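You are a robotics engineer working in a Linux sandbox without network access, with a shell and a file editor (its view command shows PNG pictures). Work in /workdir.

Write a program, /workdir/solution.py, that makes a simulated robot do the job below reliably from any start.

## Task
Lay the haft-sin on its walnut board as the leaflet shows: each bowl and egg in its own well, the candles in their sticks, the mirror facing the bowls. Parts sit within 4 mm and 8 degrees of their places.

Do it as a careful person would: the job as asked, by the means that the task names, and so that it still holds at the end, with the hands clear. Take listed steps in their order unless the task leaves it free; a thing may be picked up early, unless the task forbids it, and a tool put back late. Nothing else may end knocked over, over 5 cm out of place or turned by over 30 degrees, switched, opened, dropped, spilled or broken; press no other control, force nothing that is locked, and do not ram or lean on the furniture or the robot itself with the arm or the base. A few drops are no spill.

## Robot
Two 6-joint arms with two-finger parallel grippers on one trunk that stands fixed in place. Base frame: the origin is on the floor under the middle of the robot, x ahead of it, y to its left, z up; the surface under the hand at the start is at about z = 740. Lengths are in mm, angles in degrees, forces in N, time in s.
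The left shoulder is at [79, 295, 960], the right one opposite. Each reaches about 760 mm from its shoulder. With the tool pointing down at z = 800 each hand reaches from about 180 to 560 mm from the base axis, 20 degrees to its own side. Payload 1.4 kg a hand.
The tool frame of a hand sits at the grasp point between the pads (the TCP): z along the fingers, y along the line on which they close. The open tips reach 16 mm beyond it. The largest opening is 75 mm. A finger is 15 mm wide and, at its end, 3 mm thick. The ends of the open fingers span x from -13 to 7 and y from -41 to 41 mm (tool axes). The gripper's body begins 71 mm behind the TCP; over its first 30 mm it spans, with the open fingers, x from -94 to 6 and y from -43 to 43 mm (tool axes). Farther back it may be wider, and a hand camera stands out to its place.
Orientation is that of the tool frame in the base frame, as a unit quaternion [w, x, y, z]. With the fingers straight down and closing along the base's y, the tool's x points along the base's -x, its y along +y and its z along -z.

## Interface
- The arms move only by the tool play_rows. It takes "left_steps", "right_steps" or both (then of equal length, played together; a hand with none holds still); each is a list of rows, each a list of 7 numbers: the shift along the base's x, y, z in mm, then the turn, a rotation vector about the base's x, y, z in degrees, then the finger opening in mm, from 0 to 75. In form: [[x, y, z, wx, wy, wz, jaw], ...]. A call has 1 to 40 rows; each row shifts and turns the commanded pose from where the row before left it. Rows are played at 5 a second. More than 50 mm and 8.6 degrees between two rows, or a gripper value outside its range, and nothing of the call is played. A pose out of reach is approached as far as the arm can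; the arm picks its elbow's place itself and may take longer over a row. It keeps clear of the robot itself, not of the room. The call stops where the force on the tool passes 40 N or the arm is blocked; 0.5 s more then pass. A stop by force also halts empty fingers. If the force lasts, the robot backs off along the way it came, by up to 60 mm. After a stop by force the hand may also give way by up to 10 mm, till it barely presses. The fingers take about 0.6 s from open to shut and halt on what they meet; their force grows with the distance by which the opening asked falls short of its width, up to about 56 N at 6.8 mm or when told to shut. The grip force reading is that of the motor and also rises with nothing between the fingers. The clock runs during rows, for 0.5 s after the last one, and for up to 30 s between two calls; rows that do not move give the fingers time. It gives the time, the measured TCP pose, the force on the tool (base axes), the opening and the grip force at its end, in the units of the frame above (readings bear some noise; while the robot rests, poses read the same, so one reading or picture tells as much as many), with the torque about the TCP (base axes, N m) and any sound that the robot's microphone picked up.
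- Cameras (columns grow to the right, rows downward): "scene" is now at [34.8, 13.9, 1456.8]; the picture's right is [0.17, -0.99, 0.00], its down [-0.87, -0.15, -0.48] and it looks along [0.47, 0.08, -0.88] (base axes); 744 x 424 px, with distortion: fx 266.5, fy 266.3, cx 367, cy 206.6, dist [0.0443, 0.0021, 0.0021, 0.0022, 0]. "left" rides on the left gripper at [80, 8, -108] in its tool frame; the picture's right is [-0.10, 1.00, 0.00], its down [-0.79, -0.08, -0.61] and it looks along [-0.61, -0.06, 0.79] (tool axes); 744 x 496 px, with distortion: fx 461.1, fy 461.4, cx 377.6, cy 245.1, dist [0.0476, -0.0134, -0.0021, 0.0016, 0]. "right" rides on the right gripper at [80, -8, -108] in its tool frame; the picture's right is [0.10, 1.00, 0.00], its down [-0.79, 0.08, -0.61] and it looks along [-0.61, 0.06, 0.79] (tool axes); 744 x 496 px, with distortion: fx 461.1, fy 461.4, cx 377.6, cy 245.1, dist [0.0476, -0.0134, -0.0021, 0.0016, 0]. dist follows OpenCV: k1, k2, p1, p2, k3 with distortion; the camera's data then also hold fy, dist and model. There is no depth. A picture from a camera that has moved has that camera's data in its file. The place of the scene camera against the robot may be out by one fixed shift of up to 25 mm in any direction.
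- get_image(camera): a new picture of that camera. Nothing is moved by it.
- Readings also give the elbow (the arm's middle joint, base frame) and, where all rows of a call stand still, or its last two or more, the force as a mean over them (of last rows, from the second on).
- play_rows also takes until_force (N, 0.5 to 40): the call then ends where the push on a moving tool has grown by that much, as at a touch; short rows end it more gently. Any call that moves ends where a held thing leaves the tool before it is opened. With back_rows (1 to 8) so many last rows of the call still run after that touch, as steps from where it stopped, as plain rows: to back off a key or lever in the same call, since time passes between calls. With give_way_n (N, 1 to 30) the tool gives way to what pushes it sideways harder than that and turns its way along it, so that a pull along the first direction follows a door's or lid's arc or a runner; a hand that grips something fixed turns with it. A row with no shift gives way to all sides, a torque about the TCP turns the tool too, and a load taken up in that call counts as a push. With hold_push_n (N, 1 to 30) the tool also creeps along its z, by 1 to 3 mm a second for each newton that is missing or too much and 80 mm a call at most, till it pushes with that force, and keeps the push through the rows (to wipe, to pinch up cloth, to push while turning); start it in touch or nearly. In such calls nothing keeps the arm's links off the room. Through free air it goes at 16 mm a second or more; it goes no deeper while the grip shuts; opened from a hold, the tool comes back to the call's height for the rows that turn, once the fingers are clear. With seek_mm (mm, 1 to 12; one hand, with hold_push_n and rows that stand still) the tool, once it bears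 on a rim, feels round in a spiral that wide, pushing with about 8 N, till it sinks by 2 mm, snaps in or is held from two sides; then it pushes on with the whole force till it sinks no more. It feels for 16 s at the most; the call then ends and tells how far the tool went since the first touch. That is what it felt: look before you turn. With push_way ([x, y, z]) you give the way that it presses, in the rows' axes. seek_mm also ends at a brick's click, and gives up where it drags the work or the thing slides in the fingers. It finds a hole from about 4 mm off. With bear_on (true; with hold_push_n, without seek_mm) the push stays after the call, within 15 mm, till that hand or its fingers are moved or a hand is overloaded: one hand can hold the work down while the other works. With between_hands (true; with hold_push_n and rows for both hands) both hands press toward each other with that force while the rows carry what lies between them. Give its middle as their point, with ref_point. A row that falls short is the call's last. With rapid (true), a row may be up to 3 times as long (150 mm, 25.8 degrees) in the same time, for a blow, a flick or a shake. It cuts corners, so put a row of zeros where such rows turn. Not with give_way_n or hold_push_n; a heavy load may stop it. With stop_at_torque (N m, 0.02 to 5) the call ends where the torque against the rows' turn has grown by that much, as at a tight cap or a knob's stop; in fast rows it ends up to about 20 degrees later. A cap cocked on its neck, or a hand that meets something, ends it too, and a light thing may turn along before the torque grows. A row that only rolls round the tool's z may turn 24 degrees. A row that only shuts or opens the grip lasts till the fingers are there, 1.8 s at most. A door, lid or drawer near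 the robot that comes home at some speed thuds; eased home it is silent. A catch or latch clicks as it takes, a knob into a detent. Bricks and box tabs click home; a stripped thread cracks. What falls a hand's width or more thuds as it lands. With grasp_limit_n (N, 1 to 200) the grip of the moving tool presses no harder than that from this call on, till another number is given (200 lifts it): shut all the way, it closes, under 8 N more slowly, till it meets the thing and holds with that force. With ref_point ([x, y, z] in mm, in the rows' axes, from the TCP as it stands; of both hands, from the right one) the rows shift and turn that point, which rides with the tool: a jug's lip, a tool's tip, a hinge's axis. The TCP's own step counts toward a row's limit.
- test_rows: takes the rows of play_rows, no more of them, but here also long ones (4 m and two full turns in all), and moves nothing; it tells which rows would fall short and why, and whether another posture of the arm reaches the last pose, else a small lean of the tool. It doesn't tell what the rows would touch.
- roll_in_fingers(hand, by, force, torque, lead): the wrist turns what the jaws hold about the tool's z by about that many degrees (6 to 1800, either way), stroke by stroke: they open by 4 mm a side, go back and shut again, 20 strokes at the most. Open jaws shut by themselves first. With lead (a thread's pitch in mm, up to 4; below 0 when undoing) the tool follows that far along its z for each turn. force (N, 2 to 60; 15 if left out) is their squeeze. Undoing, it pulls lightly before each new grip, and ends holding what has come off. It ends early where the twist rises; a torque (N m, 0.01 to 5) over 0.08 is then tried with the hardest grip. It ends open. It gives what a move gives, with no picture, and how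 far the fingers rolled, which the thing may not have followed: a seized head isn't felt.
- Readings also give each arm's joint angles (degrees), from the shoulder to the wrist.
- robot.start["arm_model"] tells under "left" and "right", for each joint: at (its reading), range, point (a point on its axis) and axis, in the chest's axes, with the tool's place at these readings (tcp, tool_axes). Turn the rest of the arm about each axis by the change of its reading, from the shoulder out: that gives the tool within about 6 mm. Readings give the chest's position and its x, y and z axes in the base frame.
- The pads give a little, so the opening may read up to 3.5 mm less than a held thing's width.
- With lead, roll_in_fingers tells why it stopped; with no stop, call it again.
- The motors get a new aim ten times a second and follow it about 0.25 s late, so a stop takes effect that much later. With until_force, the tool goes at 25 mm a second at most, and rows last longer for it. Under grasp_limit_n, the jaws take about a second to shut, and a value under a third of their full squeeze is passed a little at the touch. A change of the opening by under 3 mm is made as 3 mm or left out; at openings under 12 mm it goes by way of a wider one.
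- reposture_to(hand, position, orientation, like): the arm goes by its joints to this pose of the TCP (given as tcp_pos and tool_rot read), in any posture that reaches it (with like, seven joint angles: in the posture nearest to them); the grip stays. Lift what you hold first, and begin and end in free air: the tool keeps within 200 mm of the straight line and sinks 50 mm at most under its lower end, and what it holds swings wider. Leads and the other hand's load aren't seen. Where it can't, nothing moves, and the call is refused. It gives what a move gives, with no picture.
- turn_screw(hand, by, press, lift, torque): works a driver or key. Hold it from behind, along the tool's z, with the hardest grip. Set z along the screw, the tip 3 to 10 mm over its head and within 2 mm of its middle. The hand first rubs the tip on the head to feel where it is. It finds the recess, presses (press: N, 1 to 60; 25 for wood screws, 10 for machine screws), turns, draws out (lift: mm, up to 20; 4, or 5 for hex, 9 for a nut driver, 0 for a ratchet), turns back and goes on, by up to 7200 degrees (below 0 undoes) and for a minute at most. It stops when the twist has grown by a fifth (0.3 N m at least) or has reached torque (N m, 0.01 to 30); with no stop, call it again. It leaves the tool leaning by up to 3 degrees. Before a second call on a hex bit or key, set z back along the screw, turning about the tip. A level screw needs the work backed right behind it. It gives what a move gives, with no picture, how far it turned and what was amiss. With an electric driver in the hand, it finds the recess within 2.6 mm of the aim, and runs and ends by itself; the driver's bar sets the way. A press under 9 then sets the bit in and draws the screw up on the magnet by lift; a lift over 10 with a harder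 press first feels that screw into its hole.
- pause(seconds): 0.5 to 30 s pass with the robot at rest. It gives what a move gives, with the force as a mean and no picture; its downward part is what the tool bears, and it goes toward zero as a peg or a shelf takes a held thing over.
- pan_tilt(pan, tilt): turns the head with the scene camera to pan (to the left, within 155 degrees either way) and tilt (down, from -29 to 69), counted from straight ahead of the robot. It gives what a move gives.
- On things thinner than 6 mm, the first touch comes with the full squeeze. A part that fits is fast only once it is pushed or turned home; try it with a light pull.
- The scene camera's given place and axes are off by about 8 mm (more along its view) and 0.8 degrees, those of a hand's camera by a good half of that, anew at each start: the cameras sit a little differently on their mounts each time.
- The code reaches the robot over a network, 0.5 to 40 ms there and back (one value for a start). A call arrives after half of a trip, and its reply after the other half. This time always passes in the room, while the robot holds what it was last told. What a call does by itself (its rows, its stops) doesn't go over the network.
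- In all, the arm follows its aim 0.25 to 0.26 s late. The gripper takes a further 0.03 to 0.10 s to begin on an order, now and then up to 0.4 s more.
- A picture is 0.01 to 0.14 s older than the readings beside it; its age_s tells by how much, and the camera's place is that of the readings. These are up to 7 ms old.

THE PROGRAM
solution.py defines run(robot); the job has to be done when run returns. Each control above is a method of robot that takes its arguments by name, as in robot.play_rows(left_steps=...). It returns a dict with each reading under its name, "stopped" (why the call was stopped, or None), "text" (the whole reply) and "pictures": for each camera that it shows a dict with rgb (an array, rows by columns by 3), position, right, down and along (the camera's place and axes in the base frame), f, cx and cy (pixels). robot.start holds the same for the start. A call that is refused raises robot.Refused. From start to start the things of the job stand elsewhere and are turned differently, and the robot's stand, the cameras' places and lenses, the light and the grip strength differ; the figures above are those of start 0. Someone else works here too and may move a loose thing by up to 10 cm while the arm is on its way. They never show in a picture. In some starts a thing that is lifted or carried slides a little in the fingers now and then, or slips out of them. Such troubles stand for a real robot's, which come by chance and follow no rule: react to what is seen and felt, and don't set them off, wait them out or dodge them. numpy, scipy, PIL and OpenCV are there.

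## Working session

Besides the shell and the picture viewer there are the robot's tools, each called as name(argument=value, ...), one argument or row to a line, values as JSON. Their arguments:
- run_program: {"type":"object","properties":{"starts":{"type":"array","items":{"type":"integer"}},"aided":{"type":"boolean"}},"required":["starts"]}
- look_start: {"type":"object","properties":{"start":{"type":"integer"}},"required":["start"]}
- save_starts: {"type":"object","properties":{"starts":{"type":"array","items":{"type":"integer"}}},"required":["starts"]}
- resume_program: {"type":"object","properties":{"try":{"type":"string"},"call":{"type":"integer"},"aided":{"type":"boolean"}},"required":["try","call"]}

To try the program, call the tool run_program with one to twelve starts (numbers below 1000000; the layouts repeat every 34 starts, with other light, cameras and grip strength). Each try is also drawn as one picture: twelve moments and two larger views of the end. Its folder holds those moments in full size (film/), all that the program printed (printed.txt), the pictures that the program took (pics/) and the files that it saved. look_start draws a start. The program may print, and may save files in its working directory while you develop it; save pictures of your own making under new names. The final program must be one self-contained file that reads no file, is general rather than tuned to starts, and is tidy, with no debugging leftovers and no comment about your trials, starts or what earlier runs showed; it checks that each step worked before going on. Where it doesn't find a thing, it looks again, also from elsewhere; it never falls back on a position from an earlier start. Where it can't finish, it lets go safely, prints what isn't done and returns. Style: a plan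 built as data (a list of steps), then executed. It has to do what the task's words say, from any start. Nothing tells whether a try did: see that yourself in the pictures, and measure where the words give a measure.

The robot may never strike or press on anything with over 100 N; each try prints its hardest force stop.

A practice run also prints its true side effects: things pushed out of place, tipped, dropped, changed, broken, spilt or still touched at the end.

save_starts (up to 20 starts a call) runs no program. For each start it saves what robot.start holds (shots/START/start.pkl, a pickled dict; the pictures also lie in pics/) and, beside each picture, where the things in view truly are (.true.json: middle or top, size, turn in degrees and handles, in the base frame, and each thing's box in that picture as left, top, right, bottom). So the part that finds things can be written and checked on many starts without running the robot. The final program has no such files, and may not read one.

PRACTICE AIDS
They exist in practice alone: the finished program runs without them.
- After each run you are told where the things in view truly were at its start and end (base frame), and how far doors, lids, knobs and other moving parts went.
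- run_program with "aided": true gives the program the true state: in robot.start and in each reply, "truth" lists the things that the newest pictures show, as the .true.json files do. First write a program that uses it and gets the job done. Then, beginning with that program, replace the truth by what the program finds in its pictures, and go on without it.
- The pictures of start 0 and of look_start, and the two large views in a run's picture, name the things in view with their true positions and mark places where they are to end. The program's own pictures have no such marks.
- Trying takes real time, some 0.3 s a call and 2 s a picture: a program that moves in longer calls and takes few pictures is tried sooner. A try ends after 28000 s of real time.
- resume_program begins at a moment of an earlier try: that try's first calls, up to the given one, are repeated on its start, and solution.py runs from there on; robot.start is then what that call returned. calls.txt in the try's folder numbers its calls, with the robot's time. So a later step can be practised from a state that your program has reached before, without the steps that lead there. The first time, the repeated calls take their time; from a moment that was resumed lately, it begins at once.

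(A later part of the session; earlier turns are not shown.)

```bash
cd /workdir; cat src/c_view.py src/d_shapes.py
```

```text
# ---------------------------------------------------------------- pictures

MARGIN = 70


class View:
    """One picture with its lens, the camera's pose and, for a hand's camera, the fingers' frames as it sees them."""

    def __init__(self, picture, pose, fingers=()):
        self.rgb = np.asarray(picture["rgb"])
        self.height, self.width = self.rgb.shape[:2]
        self.focal = np.array([picture["f"], picture.get("fy", picture["f"])])
        self.centre = np.array([picture["cx"], picture["cy"]])
        self.dist = picture.get("dist", np.zeros(5))
        self.pose, self.fingers, self.on_board = pose, fingers, False
        self.colours = cv2.GaussianBlur(self.rgb.astype(np.float32), (0, 0), 0.6)
        self.log = np.log(self.colours + 25)

    @cached_property
    def edge_maps(self):
        """How clearly an edge passes each pixel, for eight ways of its normal; padded by MARGIN."""
        smooth = cv2.GaussianBlur(self.colours, (0, 0), 0.8)
        gx, gy = (cv2.Sobel(smooth, cv2.CV_32F, *d) / 8 for d in ((1, 0), (0, 1)))
        xx, xy, yy = (cv2.GaussianBlur((a * b).sum(-1), (0, 0), 0.8) for a, b in ((gx, gx), (gx, gy), (gy, gy)))
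        maps = [np.maximum((xx - yy) * np.cos(a) + 2 * xy * np.sin(a), 0) ** 2 / (xx + yy + 40) ** 2
                for a in np.arange(8, dtype=np.float32) * np.pi / 4]
        return np.pad([cv2.dilate(m, None) for m in maps], ((0, 0), (MARGIN, MARGIN), (MARGIN, MARGIN)))

    @cached_property
    def finger_mask(self):
        return self.cover([], 3)

    def edge_strength(self, uv, normal):
        """How clearly an edge with this normal passes each of these pixels."""
        ways = np.round(np.arctan2(normal[:, 1], normal[:, 0]) / np.pi * 8).astype(int) % 8
        u, v = np.moveaxis(np.clip(np.round(uv).astype(int), -1, [self.width, self.height]) + MARGIN, -1, 0)
        return self.edge_maps[ways, v, u]

    def hides(self, points, things):
        """Which points lie behind the fingers or behind one of these things."""
        blocked, eye = np.zeros(len(points), bool), self.pose.p
        solids = [(self.pose @ frame, FINGER) for frame in self.fingers]
        for thing in things:
            middle = thing.middle - eye
            aside = norm(np.cross(unit(points - eye), middle), axis=1)
            if (aside < 3 + np.hypot(thing.shape.height / 2, thing.shape.radius)).any():
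                solids.append((thing.pose, thing.shape.pieces))
        for frame, pieces in solids:
            for piece in pieces:
                blocked |= piece.blocks(frame.local(eye), frame.local(points), 1.0)
        return blocked

    def pixels(self, local):
        """Pixels of points given in the camera's frame."""
        depth = np.maximum(local[..., 2], 5.0)
        x, y = np.clip(local[..., 0] / depth, -1.8, 1.8), np.clip(local[..., 1] / depth, -1.8, 1.8)
        k1, k2, p1, p2, k3 = self.dist
        r2 = x * x + y * y
        radial = 1 + r2 * (k1 + np.minimum(r2, 2) * (k2 + r2 * k3))
        return np.stack([x * radial + 2 * p1 * x * y + p2 * (r2 + 2 * x * x),
                         y * radial + p1 * (r2 + 2 * y * y) + 2 * p2 * x * y], -1) * self.focal + self.centre

    def project(self, points):
        return self.pixels(self.pose.local(points))

    def inside(self, uv, border=5):
        return ((uv >= border) & (uv < np.array([self.width, self.height]) - 1 - border)).all(-1)

    def at(self, image, uv):
        """Nearest-pixel values."""
        return image[np.clip(np.round(uv[..., 1]).astype(int), 0, self.height - 1),
                     np.clip(np.round(uv[..., 0]).astype(int), 0, self.width - 1)]

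    def cover(self, things, grow):
        """Mask of the pixels that the fingers and these things take up."""
        mask = np.zeros((self.height, self.width), np.uint8)
        hulls = [frame(piece.points) for frame in self.fingers for piece in FINGER]
        hulls += [np.vstack([frame(FINGER[-1].points[FINGER[-1].points[:, 2] < -45]) for frame in self.fingers])] if hulls else []
        hulls += [self.pose.local(thing.pose(piece.points)) for thing in things for piece in thing.shape.pieces]
        for hull in hulls:
            if (hull[:, 2] > 10).sum() > 2:
                uv = np.round(self.pixels(hull[hull[:, 2] > 10])).astype(np.int32)
                cv2.fillConvexPoly(mask, cv2.convexHull(uv), 1)
        return cv2.dilate(mask, np.ones((2 * grow + 1, 2 * grow + 1), np.uint8))

    def edge_marks(self, frame, points, tangents, outward):
        """Pixels and outward normals of contour points of a frame given relative to the camera."""
        local = frame(points)
        uv = self.pixels(local)
        along = self.pixels(local + 0.1 * tangents @ frame.R.T) - uv
        normal = unit(np.stack([along[:, 1], -along[:, 0]], -1))
        away = ((self.pixels(local + 0.1 * outward @ frame.R.T) - uv) * normal).sum(1)
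        return uv, normal * np.where(away < 0, -1, 1)[:, None]

    def profiles(self, image, uv, normal, offsets):
        """Values of an image across the contour, averaged a little along it."""
        side = np.stack([normal[:, 1], -normal[:, 0]], -1)[:, None]
        grid = uv[:, None] + offsets[None, :, None] * normal[:, None]
        maps = [(grid + k * side).astype(np.float32) for k in (-1, 0, 1)]
        return sum(cv2.remap(image, m, None, cv2.INTER_LINEAR, borderMode=cv2.BORDER_REPLICATE) for m in maps) / 3


def square(reach):
    """All whole pixel shifts up to this reach, row by row."""
    return np.moveaxis(np.mgrid[-reach:reach + 1, -reach:reach + 1][::-1], 0, -1).reshape(-1, 2)


def peaks(response, offsets):
    """Strongest local maximum of each row: its offset and its height."""
    inner = response[:, 1:-1]
    inner = np.where((inner >= response[:, :-2]) & (inner >= response[:, 2:]), inner, -1e9)
    rows, best = np.arange(len(response)), inner.argmax(1) + 1
    a, b, c = response[rows, best - 1], response[rows, best], response[rows, best + 1]
    shift = np.clip(0.5 * (a - c) / np.minimum(a - 2 * b + c, -1e-9), -1, 1)
    return offsets[best] + shift * (offsets[1] - offsets[0]), inner.max(1)


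def adjust(pose, misses, prior, prior_cov, noise, width):
    """Robust Gauss-Newton fit of a pose to pixel misses, held by a prior. Also gives the data's information."""
    stiffness = np.linalg.inv(prior_cov)
    probes = np.diag([.01, .01, .01, 1e-4, 1e-4, 1e-4])
    for scale in (4 * width, 2 * width, width, width, width):
        miss = misses(pose)
        slope = np.array([(misses(pose.moved(d)) - miss) / d.sum() for d in probes]).T
        weighted = slope.T / (1 + (miss / scale) ** 2) / noise ** 2
        information = weighted @ slope
        pose = pose.moved(-np.linalg.solve(information + stiffness, weighted @ miss + stiffness @ (pose - prior)))
    return pose, information


# ---------------------------------------------------------------- the board

# Board frame: origin in the middle of its top, x toward the mirror, y to the left.
BOARD_HALF = np.array([115.0, 170.0])
BOWLS = ["garlic", "sumac", "coins", "senjed", "apple", "sprouts", "samanu"]
WELLS = {"garlic": (-72, 120), "sumac": (-72, 40), "coins": (-72, -40), "senjed": (-72, -120),
         "apple": (4, 80), "sprouts": (4, 0), "samanu": (4, -80), "pink egg": (4, 143), "yellow egg": (4, -143),
         "left stick": (78, 112), "right stick": (78, -112)}


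RING, LABEL, SEAM, RIM = range(4)


def board_marks():
    """Contour points on the brass rings, labels, seams and rim: point, tangent, bright-to-dark way, type, group."""
    def line(centre, way, half, kind, spacing=5):
        tangent = np.cross(UP, way)
        points = centre + np.linspace(-half, half, int(2 * half / spacing) + 1)[:, None] * tangent
        return np.c_[points, np.tile(np.r_[tangent, way, kind], (len(points), 1))]

    groups, (ahead, left, _) = [], np.eye(3)
    angle = np.arange(40) * np.pi / 20
    radial = np.c_[np.cos(angle), np.sin(angle), 0 * angle]
    for name, (x, y) in WELLS.items():
        radius = 13.9 if "egg" in name else 21.37 if "stick" in name else 17.87
        groups.append(np.c_[[x, y, 0.45] + radius * radial, np.cross(UP, radial), radial, np.full(40, RING)])
        if name in BOWLS:
            groups.append(np.vstack([line([x - 32.05, y, 0] + sign * way * size, sign * way, half, LABEL, spacing)
                                     for way, size, half, spacing in ((ahead, 5.8, 25, 5), (left, 28.27, 3, 2))
                                     for sign in (1, -1)]))
    rest = [line([45, 0, -0.25], ahead, 165, SEAM), line([99, 0, 0], -ahead, 25, LABEL, 3)]
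    for sign in (1, -1):
        rest += [line([x, sign * 28.5, -0.25], left, 6, SEAM, 1.5) for x in (55, 107)]
        rest += [line([-35, sign * 140, -0.25], ahead, 25, SEAM), line([-35, sign * 40, -0.25], ahead, 7, SEAM)]
        rest += [line(sign * ahead * 115, -sign * ahead, 165, RIM, 6), line(sign * left * 170, -sign * left, 110, RIM, 6)]
    groups.append(np.vstack(rest))
    marks = np.vstack(groups)
    return (*np.split(marks[:, :9], 3, axis=1), marks[:, 9], np.concatenate([[k] * len(g) for k, g in enumerate(groups)]))


MARKS = board_marks()


def match_board(view, camera, hidden, reach):
    """Match each ring and label within `reach` pixels: their middles on the board and in the picture."""
    points, tangents, darker, kinds, group = MARKS
    smooth = cv2.GaussianBlur(view.log[..., 1], (0, 0), 1.5)
    gx, gy = (cv2.Sobel(smooth, cv2.CV_32F, *d) / 8 for d in ((1, 0), (0, 1)))
    maps = [gx, gy] + [cv2.Sobel(g, cv2.CV_32F, *d) / 8 for g, d in ((gx, (1, 0)), (gx, (0, 1)), (gy, (0, 1)))]
    pad = reach + 31
    maps = np.pad(np.stack(maps, -1) * (1 - hidden)[..., None], ((pad, pad), (pad, pad), (0, 0)))
    uv, normal = view.edge_marks(camera.inv(), points, tangents, darker)
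    near, scores = view.inside(uv, -30), {}
    for k in range(group.max()):
        members = np.nonzero((group == k) & near)[0]
        if len(members) > 12:
            scores[k] = 0
            for i in members:
                (u, v), (x, y) = np.round(uv[i]).astype(int) + pad, normal[i]
                kernel = [0, 0, -50 * x * x, -100 * x * y, -50 * y * y] if kinds[i] == RING else [-10 * x, -10 * y, 0, 0, 0]
                window = maps[v - reach:v + reach + 1, u - reach:u + reach + 1]
                scores[k] = scores[k] + np.clip(window @ np.float32(kernel), -0.3, 1) / (group == k).sum()
    middles, found = [], []
    if scores:
        total = cv2.GaussianBlur(sum(cv2.dilate(s, np.ones((13, 13))) for s in scores.values()), (0, 0), 3)
        shifts = square(reach)
        agreement = np.exp(-((shifts - shifts[total.argmax()]) ** 2).sum(1) / 650)
        for k, score in scores.items():
            best = (score.ravel() * agreement).argmax()
            if score.ravel()[best] > 0.3:
                middles.append(points[group == k].mean(0))
                found.append(view.pixels(camera.local(middles[-1])) + shifts[best])
    return np.array(middles), np.array(found)


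def track_board(view, prior, prior_cov, hidden, rough=False):
    """The camera's pose in the board's frame, its information and the number of marks that fit; None if too few do."""
    points, tangents, darker, kinds, _ = MARKS
    camera = prior
    for reach in (50, 14) if rough else ():
        middles, found = match_board(view, camera, hidden, reach)
        if len(middles) < 3:
            return None
        camera, _ = adjust(camera, lambda c: (view.pixels(c.local(middles)) - found).ravel(), prior, prior_cov, 2, 2)
    side_shows = (kinds == RIM) & (((camera.p - points) * darker).sum(1) < 0)
    darker = np.where(side_shows[:, None], -darker, darker)
    green = np.ascontiguousarray(view.log[..., 1])
    for reach in (6, 3, 2) if rough else (14, 7, 3, 2):
        uv, normal = view.edge_marks(camera.inv(), points, tangents, darker)
        offsets = np.arange(-reach - 5, reach + 5.1, 0.5)
        profile = view.profiles(green, uv, normal, offsets)
        ridge, step = -200 * gaussian_filter1d(profile, 2.4, order=2), -33 * gaussian_filter1d(profile, 1.6, order=1)
        response = np.choose(kinds.astype(int)[:, None], [ridge, step, -1.5 * (ridge + np.abs(step)), step])
        shift, strength = peaks(response[:, 9:-9], offsets[9:-9])
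        visible = view.inside(uv, 4) & (view.at(hidden, uv) == 0)
        good = visible & (strength > 0.6)
        if good.sum() < 20:
            return None
        found = (uv + normal * shift[:, None])[good]

        def misses(c):
            return ((view.pixels(c.local(points[good])) - found) * normal[good]).sum(1)

        camera, information = adjust(camera, misses, prior, prior_cov, 1.0, max(0.5, reach / 5))
    fitting = (np.abs(misses(camera)) < 0.8).sum()
    return (camera, information, fitting) if fitting > max(20, 0.4 * visible.sum()) else None


def search_board(view, around, span, hidden):
    """The board's pose within `span` mm of a point, from its pattern of labels and wells, and how well that matches."""
    grain, best = 3.0, (-1, None)
    offsets = np.arange(-span - 180, span + 181, grain)
    grid = np.stack([*np.meshgrid(offsets, offsets, indexing="ij"), np.zeros((len(offsets),) * 2)], -1)
    x, y = np.meshgrid(np.arange(-123, 124, grain), np.arange(-177, 178, grain), indexing="ij")
    pattern = 0.4 * ((np.abs(x) > BOARD_HALF[0]) | (np.abs(y) > BOARD_HALF[1])) * (x > -100)
    for name, (a, b) in WELLS.items():
        pattern = pattern + ((np.abs(x - a + 32) < 6) & (np.abs(y - b) < 28)) * (name in BOWLS)
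    pattern = cv2.GaussianBlur(pattern.astype(np.float32), (0, 0), 1.0)
    light = cv2.GaussianBlur(view.log[..., 1], (0, 0), 1.0)
    for yaw in np.arange(-24, 25, 2) * DEG:
        frame = Pose.upright([*around[:2], BOARD_Z], yaw)
        uv = view.project(frame(grid)).astype(np.float32)
        top, shown = cv2.remap(light, uv, None, cv2.INTER_LINEAR), np.float32(view.inside(uv) & (view.at(hidden, uv) == 0))
        detail = (top - cv2.blur(top * shown, (13, 13)) / (cv2.blur(shown, (13, 13)) + 1e-3)) * shown
        match = cv2.matchTemplate(np.clip(detail, -0.4, 0.8), pattern - cv2.blur(pattern, (13, 13)), cv2.TM_CCOEFF_NORMED)
        i, j = np.unravel_index(match.argmax(), match.shape)
        if match[i, j] > best[0]:
            best = (match[i, j], frame @ Pose((offsets[i] - x[0, 0], offsets[j] - y[0, 0], 0)))
    return best[::-1]


def calibrate(arm):
    """Fit the arm's calibration to the sightings (motor angles, lean, camera pose, covariance) of its camera."""
    sightings = arm.sightings
    for _ in range(3 if len(sightings) < 12 else 1):
        information = np.diag(CAL_SPREAD ** -2.0)
        pull = information @ (CAL_MEAN - arm.cal)
        for q, lean, seen, cov in sightings:
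            camera, slope = arm.camera(q, lean)
            miss, weight = seen - camera, np.linalg.inv(cov + spread(0.35, 0.08))
            if len(sightings) >= 12:
                weight = weight / (1 + miss @ weight @ miss / 30)
            information = information + slope.T @ weight @ slope
            pull = pull + slope.T @ weight @ miss
        arm.cal_cov = np.linalg.inv(information)
        arm.cal = arm.cal + arm.cal_cov @ pull


# ---------------------------------------------------------------- shapes

class Piece:
    """A convex solid; `sharp` if its outline is known well enough to be fitted to pictures."""

    def __init__(self, points, sharp=True):
        self.hull = ConvexHull(points)
        self.points, self.sharp = self.hull.points[self.hull.vertices], sharp
        self.planes = np.unique(np.round(self.hull.equations, 4), axis=0)

    def distance(self, points):
        """Distance of points from the solid, a little short near its edges; negative inside."""
        return (points @ self.planes[:, :3].T + self.planes[:, 3]).max(-1)

    def blocks(self, eye, points, grow):
        """Whether the solid lies between the eye and each point."""
        start = self.planes[:, :3] @ eye + self.planes[:, 3] - grow
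        rate = (points - eye) @ self.planes[:, :3].T
        crossing = -start / np.where(np.abs(rate) < 1e-9, 1e-9, rate)
        enter, leave = np.where(rate < 0, crossing, 0).max(1), np.where(rate < 0, 1, crossing).min(1)
        return enter < np.minimum(leave, 1)

    def edges(self):
        """Rows of point, tangent and both faces' normals along the solid's edges."""
        normals, rows = self.hull.equations[:, :3], []
        for face, neighbours in enumerate(self.hull.neighbors):
            for corner, other in enumerate(neighbours):
                if other > face and normals[face] @ normals[other] < 0.9999:
                    a, b = self.hull.points[np.delete(self.hull.simplices[face], corner)]
                    rows += [np.r_[p, unit(b - a), normals[face], normals[other]] for p in stitches(a, b)]
        return np.array(rows)

    def skin(self, spacing):
        """Points spread over the surface."""
        mix = np.array([(i, j, 12 - i - j) for i in range(13) for j in range(13 - i)]) / 12
        points = np.vstack([self.points, (mix @ self.hull.points[self.hull.simplices]).reshape(-1, 3)])
        return points[np.unique(np.round(points / spacing), axis=0, return_index=True)[1]]


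def stitches(a, b):
    count = int(norm(b - a) / 2) + 1
    return a + (b - a) * (np.arange(count)[:, None] + 0.5) / count


def ring(radius, z, count=40):
    angle = np.arange(count) * 2 * np.pi / count
    return np.c_[radius * np.cos(angle), radius * np.sin(angle), np.full(count, z)]


def band(radius, z, slope):
    """A circle drawn on a round surface whose normal rises by `slope` degrees."""
    return ring(radius, z), ring(np.cos(slope * DEG), np.sin(slope * DEG))


def lathe(*profile, sharp=True):
    return Piece(np.vstack([ring(r, z, 40 if sharp else 16) for r, z in profile]), sharp)


def box(xs, ys, zs):
    return Piece([(x, y, z) for x in xs for y in ys for z in zs])


def arch(x, half, bottom, top):
    angle = np.linspace(0, np.pi, 21)
    outline = np.r_[[[half, bottom]], np.c_[half * np.cos(angle), 79 + (top - 79) * np.sin(angle)], [[-half, bottom]]]
    return np.c_[np.full(len(outline), x), outline]


class Shape:
    """Convex pieces and lines drawn on them; the origin is in the middle of the underside."""

    def __init__(self, pieces, lines=()):
        self.pieces = pieces
        self.points = np.vstack([piece.points for piece in pieces])
        self.height, self.radius = self.points[:, 2].max(), norm(self.points[:, :2], axis=1).max()
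        self.middle = UP * self.height / 2
        self.skin = np.vstack([piece.skin(7) for piece in pieces])
        rows = []
        for piece in pieces:
            if piece.sharp:
                edges = piece.edges()
                gaps = [other.distance(edges[:, :3]) for other in pieces if other is not piece]
                rows.append(edges[np.min(gaps + [np.ones(len(edges))], axis=0) > 0.3])
        for loop, normals in lines:
            sides = zip(loop, np.roll(loop, 1, 0), np.broadcast_to(normals, loop.shape))
            rows += [np.r_[p, unit(b - a), normal, 0, 0, 0] for a, b, normal in sides for p in stitches(a, b)]
        self.edges = np.vstack(rows)
        ways = np.vstack([ring(np.cos(a), np.sin(a), 12) for a in np.arange(-2, 3) * 0.7])
        self.envelope = Piece(self.points[(ways @ self.points.T).argmax(1)])

    def laid(self, spot, yaw, tilt, roll=0.0):
        """The pose in which it touches the ground with its middle over a spot, leaning by `tilt` toward `yaw`."""
        R = turn(UP * yaw) @ turn(np.array([0, tilt, 0])) @ turn(UP * roll)
        return Pose(spot - [*(R @ self.middle)[:2], (self.points @ R[2]).min()], R)

    def contour(self, eye):
        """Points and tangents of the outlines and creases seen from the eye (in the shape's frame)."""
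        points, tangents, first, second = np.split(self.edges, 4, axis=1)
        sight = unit(eye - points)
        a, b = (first * sight).sum(1), (second * sight).sum(1)
        crease = ((first * second).sum(1) < 0.3) & (np.minimum(a, b) >= 0) & (np.maximum(a, b) > 0.2)
        chosen = np.nonzero((a * b < 0) | crease)[0]
        for piece in self.pieces:
            chosen = chosen[~piece.blocks(eye, points[chosen], -0.25)]
        return points[chosen], tangents[chosen]


def bowl(*contents):
    return Shape([lathe((16.3, 0), (16.3, 10.3)), lathe((16.3, 10.3), (22.3, 15), (26.5, 20), (27, 34.8)), lathe(*contents, sharp=False)],
                 [band(25.2, 34.6, 90), band(27, 30.7, 0)])


EGG = Shape([lathe((11.5, 0), (12.4, 1), (12.4, 11), (8, 14)),
             lathe(*[(19.3 * np.sin(a) * (1 + 0.1 * np.cos(a)), 37.7 - 25.6 * np.cos(a)) for a in np.linspace(0.15, 3, 14)])],
            [band(*circle) for circle in ((12.4, 11, 15), (18.8, 27.4, -20), (18.9, 29, -15), (19.5, 38.4, 3), (19.3, 40, 8),
                                          (16.6, 49.3, 26), (16, 50.7, 30))])
SHAPES = {
    "garlic": bowl((21, 35), (19, 46), (3, 57)), "apple": bowl((15, 34), (22, 45), (21, 58), (13, 68), (2, 70)),
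    "sprouts": bowl((22, 35), (24, 60)), "senjed": bowl((24, 35), (20, 44), (8, 49)),
    "coins": bowl((23, 35), (21, 40), (12, 45)), "sumac": bowl((23, 35), (8, 41)), "samanu": bowl((23, 35), (10, 37)),
    "pink egg": EGG, "yellow egg": EGG,
    "stick": Shape([lathe((20, 0), (20, 9.2), (5, 18)), lathe((5, 19), (8.3, 31), (5, 42), sharp=False),
                    lathe((5, 42), (13.35, 48), (13.35, 68))], [band(8.7, 68, 90), band(20, 9.2, 25)]),
    "candle": Shape([lathe((8, 0), (8, 78), (3, 85)), lathe((1, 85), (1, 92), sharp=False)]),
    "foot": Shape([box((-16, 16), (-27.5, 27.5), (0, 7)), box((-11.8, 11.8), (-24.8, 24.8), (7, 23.5))],
                  [(np.array([(-4.6, -15.7, 23.5), (-4.6, 15.7, 23.5), (4.6, 15.7, 23.5), (4.6, -15.7, 23.5)]), UP)]),
    "mirror": Shape([box((-3, 3), (-14.8, 14.8), (0, 17)), Piece(np.r_[arch(-4, 28.6, 17, 114), arch(4, 28.6, 17, 114)])],
                    [(arch(-4, 24.1, 21, 108), (-1, 0, 0))]),
    "board": Shape([box(BOARD_HALF[0] * np.array([-1, 1]), BOARD_HALF[1] * np.array([-1, 1]), (-22, -1.6))]),
    "candle holder": Shape([lathe((16, 0), (16, 16))]),
    "mirror holder": Shape([box((-12, 12), (-25, 25), (0, 17))]),
}

# The hand in its tool frame. A finger's pad lies in the plane y = 0; rows are z, x from, x to, thickness.
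FINGER = [Piece([(x, y, z) for z, back, front, thick in rows for x in (back, front) for y in (0, thick)])
          for rows in (((17, -11, 4, 3), (0, -21, 5, 6), (-20, -35, 5, 11)),
                       ((-20, -35, 5, 11), (-38, -58, 6, 21)), ((-38, -58, 6, 21), (-50, -97, 6, 30), (-67, -100, 6, 30)))]
HAND = [box((-97, 6), (-56, 56), (-105, -62)), Piece(np.r_[ring(34, -85, 12), ring(34, -205, 12)] + [-44, 0, 0]),
        box((-145, -44), (-36, 36), (-205, -133)), box((-15, 80), (-16, 16), (-128, -112)), box((66, 102), (-27, 27), (-135, -99))]
FINGER_POINTS = np.vstack([piece.skin(12) for piece in FINGER] + [piece.points for piece in FINGER])
HAND_POINTS = np.vstack([piece.skin(30) for piece in HAND])


def hand_distance(tool, opening, points):
    """Least distance (up to 40 mm) of the hand from these points."""
    local = tool.local(points)
    local = local[(np.abs(local - [-20, 0, -94]) < [165, 110, 150]).all(1)]
    folded = np.c_[local[:, 0], np.abs(local[:, 1]) - opening / 2, local[:, 2]]
    return min([piece.distance(local).min(initial=40) for piece in HAND] + [piece.distance(folded).min(initial=40) for piece in FINGER])


def hand_points(opening):
    fingers = FINGER_POINTS + [0, opening / 2, 0]
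    return np.r_[HAND_POINTS, fingers, fingers * [1, -1, 1]]


def finger_frames(tool, width):
    """Frames of both fingers; one is mirrored."""
    return [tool @ Pose((0, side * width / 2, 0), np.diag([1, side, 1])) for side in (1, -1)]
```

```bash
cd /workdir; cat src/e_fit.py src/f_table.py src/g_find.py
```

```text
# ---------------------------------------------------------------- fitting shapes to pictures

def outline(view, shape, pose, others):
    """The shape's contour where the picture can show it: points (own frame), pixels and normals."""
    points, tangents = shape.contour(pose.local(view.pose.p))
    uv, normal = view.edge_marks(view.pose.inv() @ pose, points, tangents, 0 * tangents)
    chosen = np.nonzero(view.inside(uv))[0]
    chosen = chosen[np.unique(np.round(uv[chosen] / 2.5), axis=0, return_index=True)[1]]
    chosen = chosen[~view.hides(pose(points[chosen]), others)]
    return points[chosen], uv[chosen], normal[chosen]


def slide(view, uv, normal, reach):
    """The shift within `reach` pixels at which a contour lies best on edges, and how well (0 to 1)."""
    maps, score = view.edge_maps, np.zeros((2 * reach + 1,) * 2, np.float32)
    ways = np.round(np.arctan2(normal[:, 1], normal[:, 0]) / np.pi * len(maps)).astype(int) % len(maps)
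    for way, (u, v) in zip(ways, np.round(uv).astype(int) + MARGIN):
        score += maps[way, v - reach:v + reach + 1, u - reach:u + reach + 1]
    shifts = square(reach)
    score = score.ravel() / (len(uv) + 30) * (1 - 0.1 * (shifts ** 2).sum(1) / reach ** 2)
    return shifts[score.argmax()], score.max()


def sweep(views, shape, pose, shifts, others):
    """Of all these shifts of a pose, the one at which the shape's contour lies best on edges, and how well (0 to 1)."""
    total, count = np.zeros(len(shifts)), 5
    for view in views:
        points, _, normal = outline(view, shape, pose, others)
        total += view.edge_strength(view.project(pose(points[::2]) + shifts[:, None]), normal[::2]).sum(1)
        count += len(points[::2])
    return pose.moved(shifts[total.argmax()]), total.max() / count


def snap(view, uv, normal, reach):
    """Offsets of the nearest clear edges along the normals, and their strength."""
    offsets = np.arange(-reach - 3, reach + 3.1, 0.5)
    slope = gaussian_filter1d(view.profiles(view.colours, uv, normal, offsets), 1.4, axis=1, order=1)
    response = 2 * norm(slope, axis=-1)[:, 5:-5]
    offsets = offsets[5:-5]
    crest = np.pad((response[:, 1:-1] >= response[:, :-2]) & (response[:, 1:-1] >= response[:, 2:]), ((0, 0), (1, 1)))
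    merit = crest * np.tanh(response / 14) * np.exp(-0.7 * (offsets / reach) ** 2)
    near = np.abs(offsets - offsets[merit.argmax(1)][:, None]) < 0.6
    return peaks(np.where(near, response, 0) * (merit.max(1) > 0)[:, None], offsets)


def fit_shape(views, shape, prior, prior_cov, others, reach=8, start=None):
    """Fit a shape's pose to pictures, searching `reach` pixels in the first; gives the pose and the share of edges found."""
    pose, share, view = start or prior, 0.0, views[0]
    points, uv, normal = outline(view, shape, pose, others)
    if len(points) < 15:
        return pose, share
    if reach:
        found = (uv + slide(view, uv, normal, reach)[0])[::4]
        pose, _ = adjust(pose, lambda p: (view.project(p(points[::4])) - found).ravel(), prior, prior_cov, 3.0, 5.0)
    for reach in (4, 2.5, 2):
        matches, count = [], 0
        for view in views:
            points, uv, normal = outline(view, shape, pose, others)
            if len(points):
                shift, strength = snap(view, uv, normal, reach)
                good, count = strength > 4, count + len(points)
                matches.append((view, points[good], (uv + normal * shift[:, None])[good], normal[good]))
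        if sum(len(match[1]) for match in matches) < 10:
            return pose, 0.0

        def misses(p):
            return np.concatenate([((v.project(p(x)) - found) * n).sum(1) for v, x, found, n in matches])

        pose, _ = adjust(pose, misses, prior, prior_cov, 1.5, 0.7)
        share = (np.abs(misses(pose)) < 1.1).sum() / count
    return pose, share


def measure(view, shape, prior, prior_cov, others, reach, start=None):
    """Fit a shape to one picture. A fit may catch on the wrong one of two close edges, so a poor one is tried again."""
    fits = [fit_shape([view], shape, prior, prior_cov, others, reach, start)]
    for step in (-1.5, 1.5) if fits[0][1] < 0.88 else ():
        fits.append(fit_shape([view], shape, prior, prior_cov, others, 0, fits[0][0].moved(step * view.pose.R[:, 1])))
    best = max(fits, key=lambda fit: fit[1])
    return best if best[1] > fits[0][1] + 0.04 else fits[0]


def best_fit(views, shape, poses, shifts, cov, others):
    """Try all these poses with all these shifts and fit from the most promising; gives what fit_shape gives."""
    trials = sorted((sweep(views, shape, pose, shifts, others) for pose in poses), key=lambda trial: -trial[1])
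    return max((fit_shape(views, shape, pose, cov, others, 0) for pose, _ in trials[:3]), key=lambda fit: fit[1])


def leaning_fit(view, shape, pose, reach, others, upright_fit):
    """If a shape that leans explains the picture clearly better than a poor upright fit, that fit; else the upright one."""
    if upright_fit[1] > 0.75:
        return upright_fit
    base = Pose.upright(pose.p, pose.yaw)
    poses = [base @ Pose(R=turn(angle * DEG * way)) for angle in range(2, 17, 2) for way in ring(1, 0, 12)]
    poses = [tipped.raised(pose.p[2] - tipped(shape.points)[:, 2].min()) for tipped in poses]
    fit = best_fit([view], shape, poses, level_shifts(reach), standing(2, 3, 2, 1), others)
    return fit if fit[1] > upright_fit[1] + 0.08 else upright_fit


def lattice(*axes):
    """All shifts that are made of whole steps along these axes, each given as a step and the most steps either way."""
    counts = np.meshgrid(*[np.arange(-most, most + 1) for _, most in axes])
    return sum(count.reshape(-1, 1) * np.asarray(step) for count, (step, _) in zip(counts, axes))


def level_shifts(reach):
    return lattice(((reach / 8, 0, 0), 8), ((0, reach / 8, 0), 8))


def standing(shift, yaw=0.01, tilt=0.01, height=0.3):
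    """Covariance of a thing that stands on a known level."""
    return np.diag(np.array([shift, shift, height, tilt * DEG, tilt * DEG, yaw * DEG]) ** 2)


def gripped(tool, pose, shift, angle):
    """Covariance of a held part that may have slid and swung between the pads by so many mm and degrees."""
    carry = np.kron(np.eye(2), tool.R)
    carry[:3, 3:] = -skew(pose.p - tool.p) @ tool.R
    return carry @ np.diag(np.array([shift, 0.6, shift, 0.7 * DEG, angle * DEG, 0.7 * DEG]) ** 2) @ carry.T


# ---------------------------------------------------------------- what stands where

HELD_IN_HOLDERS = ("candle", "mirror")
# The parts that aren't round, and the sides on which they can lie, as turns about their own axis.
ROLLS = {"foot": (0, 90), "mirror": (0, 180)}


class Part:
    """A thing of the set, or a holder, with its pose and the seat that it is in."""

    def __init__(self, kind, pose, merit=1.0):
        self.kind, self.shape, self.pose, self.merit = kind, SHAPES[kind], pose, merit
        self.seat, self.astray, self.failed_legs = None, False, []

    @property
    def middle(self):
        return self.pose(self.shape.middle)

    def is_loose(self):
        return self.seat is None or self.seat.name == "stopover"

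    def doubt(self, shift, yaw, tilt, height):
        """Covariance of its pose at rest, for a fit; one that leans or lies is less certain."""
        if self.pose.tilt > 6 * DEG:
            return standing(shift, 5, 5, 2)
        return standing(shift, yaw if self.kind in ROLLS else 0.01, tilt, height)


class Seat:
    """A place for a part: `offset` from the board or from another part, `depth` under the rim."""

    def __init__(self, name, base, offset, depth):
        self.name, self.base, self.offset, self.depth = name, base, offset, depth

    def on(self, base_pose):
        return Pose(base_pose(self.offset.p), turn(UP * base_pose.yaw) @ self.offset.R)

    @property
    def pose(self):
        return self.on(self.base.pose)


class Table:
    """The board and the things round it, as obstacles and as covers in pictures."""

    def __init__(self, pose):
        self.pose, self.parts, self.holders, self.vacated = pose, [], [], []

    def add(self, part):
        self.parts.append(part)
        if part.kind in HELD_IN_HOLDERS and part.pose.tilt < 20 * DEG and not self.holder_of(part):
            self.holders.append(Part(part.kind + " holder", part.pose))

    def without(self, parts):
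        table = copy(self)
        table.parts = [part for part in self.parts if part not in parts]
        return table

    def things(self, *ignored):
        return [thing for thing in self.parts + self.holders if thing not in ignored]

    def part_in(self, name):
        return next((part for part in self.parts if part.seat and part.seat.name == name), None)

    def holder_of(self, part):
        return next((holder for holder in self.holders if norm(holder.pose.p - part.pose.p) < 5), None)

    def resting_place(self, part):
        """The seat to which a part can be put back."""
        holder = self.holder_of(part)
        if holder:
            return Seat("stopover", holder, Pose(), holder.shape.height)
        return part.seat or Seat("stopover", self, self.pose.inv() @ part.pose, 0)

    def board_spots(self):
        return [self.pose @ Pose((x, y, 0)) for x in (-72, -38) for y in (0, 80, -80)]

    def roomy_spots(self, part):
        """The few spots on the board or the trays that have most room round them."""
        others = self.obstacles(part)
        return sorted(self.vacated + self.board_spots(), key=lambda spot: -norm(others - spot.p, axis=1).min(initial=150))[:5]

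    def stopovers(self, part, poses):
        """Seats at those of these poses where a part can be left free for a while."""
        obstacles = self.obstacles(part)
        return [Seat("stopover", self, self.pose.inv() @ pose, 0) for pose in poses
                if (part.kind != "mirror" or pose.tilt > 45 * DEG) and self.load_clearance(part.shape, pose.raised(20), obstacles) > 10]

    def move(self, part, pose):
        """Note a part's new pose; its holder goes with it."""
        holder = self.holder_of(part)
        if holder and pose.tilt < 20 * DEG:
            holder.pose = Pose.upright(pose.p, pose.yaw)
        part.pose = pose

    def shift(self, pose):
        """Note the board's new pose; what is seated goes with it."""
        self.pose = Pose.upright([*pose.p[:2], BOARD_Z], pose.yaw)
        for part in 2 * [part for part in self.parts if part.seat and part.pose.p[2] > TRAY_Z + 5]:
            part.pose = part.seat.pose

    def grounded(self, xy):
        """Points on the board or on the trays' level."""
        on_board = (np.abs((xy - self.pose.p[:2]) @ self.pose.R[:2, :2]) < BOARD_HALF).all(-1, keepdims=True)
        return np.concatenate([xy, np.where(on_board, BOARD_Z, TRAY_Z)], -1)

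    def includes(self, points):
        """Which points lie in the area before the leaflet where the parts can be."""
        return (np.abs(self.pose.local(points)[..., :2]) < [235, 600]).all(-1)

    def covers(self, *ignored):
        return self.things(*ignored) + [Part("board", self.pose)]

    def obstacles(self, *ignored):
        return np.vstack([np.zeros((0, 3))] + [thing.pose(thing.shape.skin) for thing in self.things(*ignored)])

    def headroom(self, points, floor=TRAY_Z + 4):
        """Least distance of points from the trays, the board and the leaflet behind it."""
        x, y, z = self.pose.local(points).T
        board = np.maximum.reduce([np.abs(x) - BOARD_HALF[0], np.abs(y) - BOARD_HALF[1], z])
        leaflet = np.maximum.reduce([240 - x, np.abs(y) - 260, z - 260])
        return min(board.min(), leaflet.min(), points[:, 2].min() - floor)

    def clearance(self, tool, opening, obstacles):
        """Least distance (up to 40 mm) of the hand from everything."""
        return min(hand_distance(tool, opening, obstacles), self.headroom(tool(hand_points(opening))))

    def load_clearance(self, shape, pose, obstacles):
        local = pose.local(obstacles)
        local = local[norm(local[:, :2], axis=1) < shape.radius + 40]
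        return min(shape.envelope.distance(local).min(initial=40), self.headroom(pose(shape.envelope.points)))

    def relief(self, points, berth, *ignored):
        """How high the ground and the things rise within `berth` mm of each of these points."""
        def cells(xy):
            return tuple(np.moveaxis(np.clip(np.round((xy[..., :2] - [0, -900]) / 4).astype(int), 0, [249, 449]), -1, 0))

        ground = self.grounded(np.moveaxis(np.mgrid[0:1000:4.0, -900:900:4.0], 0, -1))
        heights, tops = np.float32(ground[..., 2]), self.obstacles(*ignored)
        heights[self.pose.local(ground)[..., 0] > 240] = 1100
        np.maximum.at(heights, cells(tops), tops[:, 2])
        return cv2.dilate(heights, cv2.getStructuringElement(cv2.MORPH_ELLIPSE, (berth // 4 * 2 + 1,) * 2))[cells(points)]


# ---------------------------------------------------------------- finding parts

# Colours as ranges of log(red / green) and log(green / blue).
COLOURS = {"teal": (-0.9, -0.12, -0.2, 0.22), "red": (0.8, 1.6, -0.05, 0.35), "pink": (0.4, 0.9, -0.4, -0.05),
           "yellow": (0.0, 0.35, 0.85, 1.8), "brass": (-0.05, 0.65, 0.55, 2.0), "blue": (-0.4, 0.05, -0.9, -0.3)}
# What the bowls hold, as those two values and half the log of the brightness.
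CONTENTS = {"garlic": (0.03, 0.08, 2.76), "sumac": (0.48, -0.07, 2.49), "coins": (0.12, 0.61, 2.73),
            "senjed": (0.57, 0.49, 2.66), "apple": (0.94, 0.36, 2.63), "sprouts": (-0.48, 0.86, 2.3), "samanu": (0.27, 0.2, 2.54)}
# For each sort of part: its colour, points that show it, and the turns in which to try its outline.
SIGNS = {"bowl": ("teal", ring(25.5, 32, 12), [0]),
         "pink egg": ("pink", np.r_[ring(13, 34, 6), ring(9, 52, 6)], [0]),
         "yellow egg": ("yellow", np.r_[ring(13, 34, 6), ring(9, 52, 6)], [0]),
         "candle": ("red", np.linspace([0, 0, 22], [0, 0, 78], 12), [0]),
         "stick": ("brass", np.r_[ring(15, 4, 5), ring(9, 60, 5), [[0, 0, 25], [0, 0, 38]]], [0]),
         "foot": ("brass", np.r_[ring(13, 4, 6), ring(9, 20, 6)], range(-90, 90, 10)),
         "mirror": ("brass", np.r_[arch(0, 26, 20, 111)[::4], ring(26, 40, 4)[1::2], ring(26, 60, 4)[1::2]], range(-40, 41, 10))}


def tints(rgb):
    light = np.log(rgb + 15)
    return np.stack([light[..., 0] - light[..., 1], light[..., 1] - light[..., 2], light.max(-1) / 2], -1)


def showing(view, points):
    """Pixels of points, and whether they are near enough and not behind the fingers."""
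    uv = view.project(points)
    return uv, view.inside(uv) & (view.at(view.finger_mask, uv) == 0) & (norm(points - view.pose.p, axis=-1) < 620)


def colour_map(table, views, colours, probes, centre, span, known):
    """Ground points within `span` of a point, and how well the pictures agree on these colours at these probes from each."""
    ranges = [np.reshape(COLOURS[colour], (2, 2)).T for colour in colours]
    cells = table.grounded(np.moveaxis(np.mgrid[-span[0]:span[0]:5.0, -span[1]:span[1]:5.0], 0, -1) + centre[:2])
    hits, looks = np.zeros(cells.shape[:2]), np.full(cells.shape[:2], 0.6 * len(probes))
    for view in views:
        tint = tints(view.colours)[..., :2]
        within = np.max([np.minimum(tint - low, high - tint).min(-1) for low, high in ranges], axis=0)
        match = cv2.blur(np.clip(0.5 + within / 0.12, 0, 1), (3, 3))
        near = view.inside(view.project(cells), -60) & table.includes(cells)
        uv, shown = showing(view, cells[near][:, None] + probes)
        shown &= view.at(view.cover(known, 2), uv) == 0
        hits[near] += (view.at(match, uv) * shown).sum(1)
        looks[near] += shown.sum(1)
    return cells, hits / looks


def summits(cells, score, least):
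    """Scores and places of the local maxima, the best first."""
    tops = (score == cv2.dilate(score, np.ones((9, 9)))) & (score > least)
    return sorted(zip(score[tops], cells[tops]), key=lambda spot: -spot[0])


def contents_match(views, pose, kind):
    """How well (0 to 1) what a bowl holds has this kind's colour."""
    if kind not in BOWLS:
        return 1
    samples = []
    for view in views:
        uv, shown = showing(view, pose(np.r_[ring(15, 37, 12), ring(9, 41, 6)]))
        samples.append(view.at(view.colours, uv[shown]))
    return np.exp(-(norm(tints(np.median(np.vstack(samples), axis=0)) - CONTENTS[kind]) / 0.5) ** 2)


def facing(view, pose):
    """A mirror's pose, turned round if its blue back shows on the other side."""
    plate = view.at(view.colours, view.project(pose(arch(0, 15, 35, 95))))
    back_shows = tints(np.median(plate, axis=0))[1] < COLOURS["blue"][3]
    return pose if back_shows == (pose.local(view.pose.p)[0] > 0) else pose @ Pose(R=turn(np.pi * UP))


def best_views(views, shape, pose):
    """The few views that show most of a part, from near and from above."""
    points = pose(shape.envelope.points)
    worth = np.array([showing(view, points)[1].mean() ** 3 * unit(view.pose.p - pose.p)[2] ** 3 / norm(view.pose.p - pose.p)
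                      for view in views])
    return [views[k] for k in np.argsort(-worth)[:4] if worth[k] > 0.1 * worth.max()]


def is_missing(view, table, part):
    """Whether a picture should show a part well, but doesn't."""
    points, others = part.pose(part.shape.envelope.points), table.things(part, table.holder_of(part))
    if (showing(view, points)[1] & ~view.hides(points, others)).mean() < 0.8:
        return False
    return fit_shape([view], part.shape, part.pose, part.doubt(4, 4, 0.01, 0.3), table.covers(part), 14)[1] < 0.28


def is_free(kind, point, things):
    """Whether a part can have its middle at a point without being inside one of these things."""
    return all(norm((thing.middle - point)[:2]) > 0.6 * (min(thing.shape.radius, 20) + min(SHAPES[kind].radius, 20)) for thing in things)


def standing_candidates(table, views, sort, kinds, centre, span, known):
    """Merit, kind and pose of what may be upright parts of one sort."""
    colour, probes, turns = SIGNS[sort]
    spots = summits(*colour_map(table, views, [colour], probes, centre, span, known), 0.2)
    for hue, spot in [s for s in spots if is_free(kinds[0], s[1], known)][:len(kinds) + 5]:
        near = best_views(views, SHAPES[kinds[0]], Pose(spot))
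        match = {kind: contents_match(near, Pose(spot), kind) for kind in kinds}
        shape, cov = SHAPES[max(match, key=match.get)], standing(3, 6 if len(turns) > 1 else 0.01, 0.01, 2)
        poses = [Pose.upright(spot, table.pose.yaw + yaw * DEG) for yaw in turns]
        pose = best_fit(near, shape, poses, level_shifts(12), cov, known)[0]
        share = np.mean([fit_shape([view], shape, pose, standing(1), known, 0)[1] for view in near] or 0) + 0.08 * (sort == "bowl")
        note("candidate", sort, pose - table.pose, hue, share, max(match.values()))  # dbg
        for kind in kinds:
            yield share * min(1, hue + 0.6) * match[kind], kind, Pose.upright(table.grounded(pose.p[:2]), pose.yaw)


def fallen_candidates(table, views, sort, kinds, centre, span, known):
    """Merit, kind and pose of what may be parts of one sort that lean or lie."""
    shape, covers = SHAPES[kinds[0]], known + [Part("board", table.pose)]
    probes = ring(5, shape.laid(np.zeros(3), 0, 90 * DEG)(shape.middle)[2], 6)
    cells, hues = colour_map(table, views, [SIGNS[sort][0]] + ["blue"] * (sort == "mirror"), probes, centre, span, known)
    spots = summits(cells, cv2.GaussianBlur(hues, (0, 0), max(shape.height / 20, 2.5)), 0.08)
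    for hue, spot in [s for s in spots if is_free(kinds[0], s[1], known)][:len(kinds) + 1]:
        near = best_views(views, shape, Pose(spot))
        shifts = lattice((2.5 * unit(near[0].pose.p - spot), 8), (1.2 * near[0].pose.R[:, 0], 1), (1.2 * near[0].pose.R[:, 1], 1))
        for kind in kinds:
            poses = [SHAPES[kind].laid(spot, yaw * DEG, tilt * DEG, roll * DEG) for roll in ROLLS.get(kind, (0,))
                     for tilt in range(10, 181, 10) for yaw in np.arange(0, 360, 10 / max(np.sin(tilt * DEG), 0.3))]
            poses.sort(key=lambda pose: -slide(near[0], *outline(near[0], SHAPES[kind], pose, covers)[1:], 45)[1])
            poses = [fit_shape(near[:1], SHAPES[kind], pose, standing(15, 8, 8, 4), covers, 45)[0] for pose in poses[:15]]
            pose, share = best_fit(near, SHAPES[kind], poses, shifts, spread(4, 10), covers)
            match = contents_match(near, pose, kind) if pose.tilt < 50 * DEG else 1
            note("fallen", kind, pose - table.pose, hue, share, match, pose.tilt / DEG)  # dbg
            yield (share - 0.06) * min(1, 0.6 + 2 * hue) * match, kind, facing(near[0], pose) if kind == "mirror" else pose


def detect(table, views, wanted, centre, span, known, fallen):
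    """Find as many of the wanted kinds as show within `span` of a point, apart from the things known."""
    candidates = []
    for sort in SIGNS:
        kinds = [kind for kind in wanted if kind == sort or (sort == "bowl" and kind in BOWLS)]
        for source in (standing_candidates, fallen_candidates)[:1 + fallen] if kinds else ():
            candidates += source(table, views, sort, kinds, centre, span, known)
    found, wanted = [], list(wanted)
    for merit, kind, pose in sorted(candidates, key=lambda candidate: -candidate[0]):
        if merit > 0.44 and kind in wanted and is_free(kind, pose(SHAPES[kind].middle), found + known):
            found.append(Part(kind, pose, merit))
            wanted.remove(kind)
    return found
```

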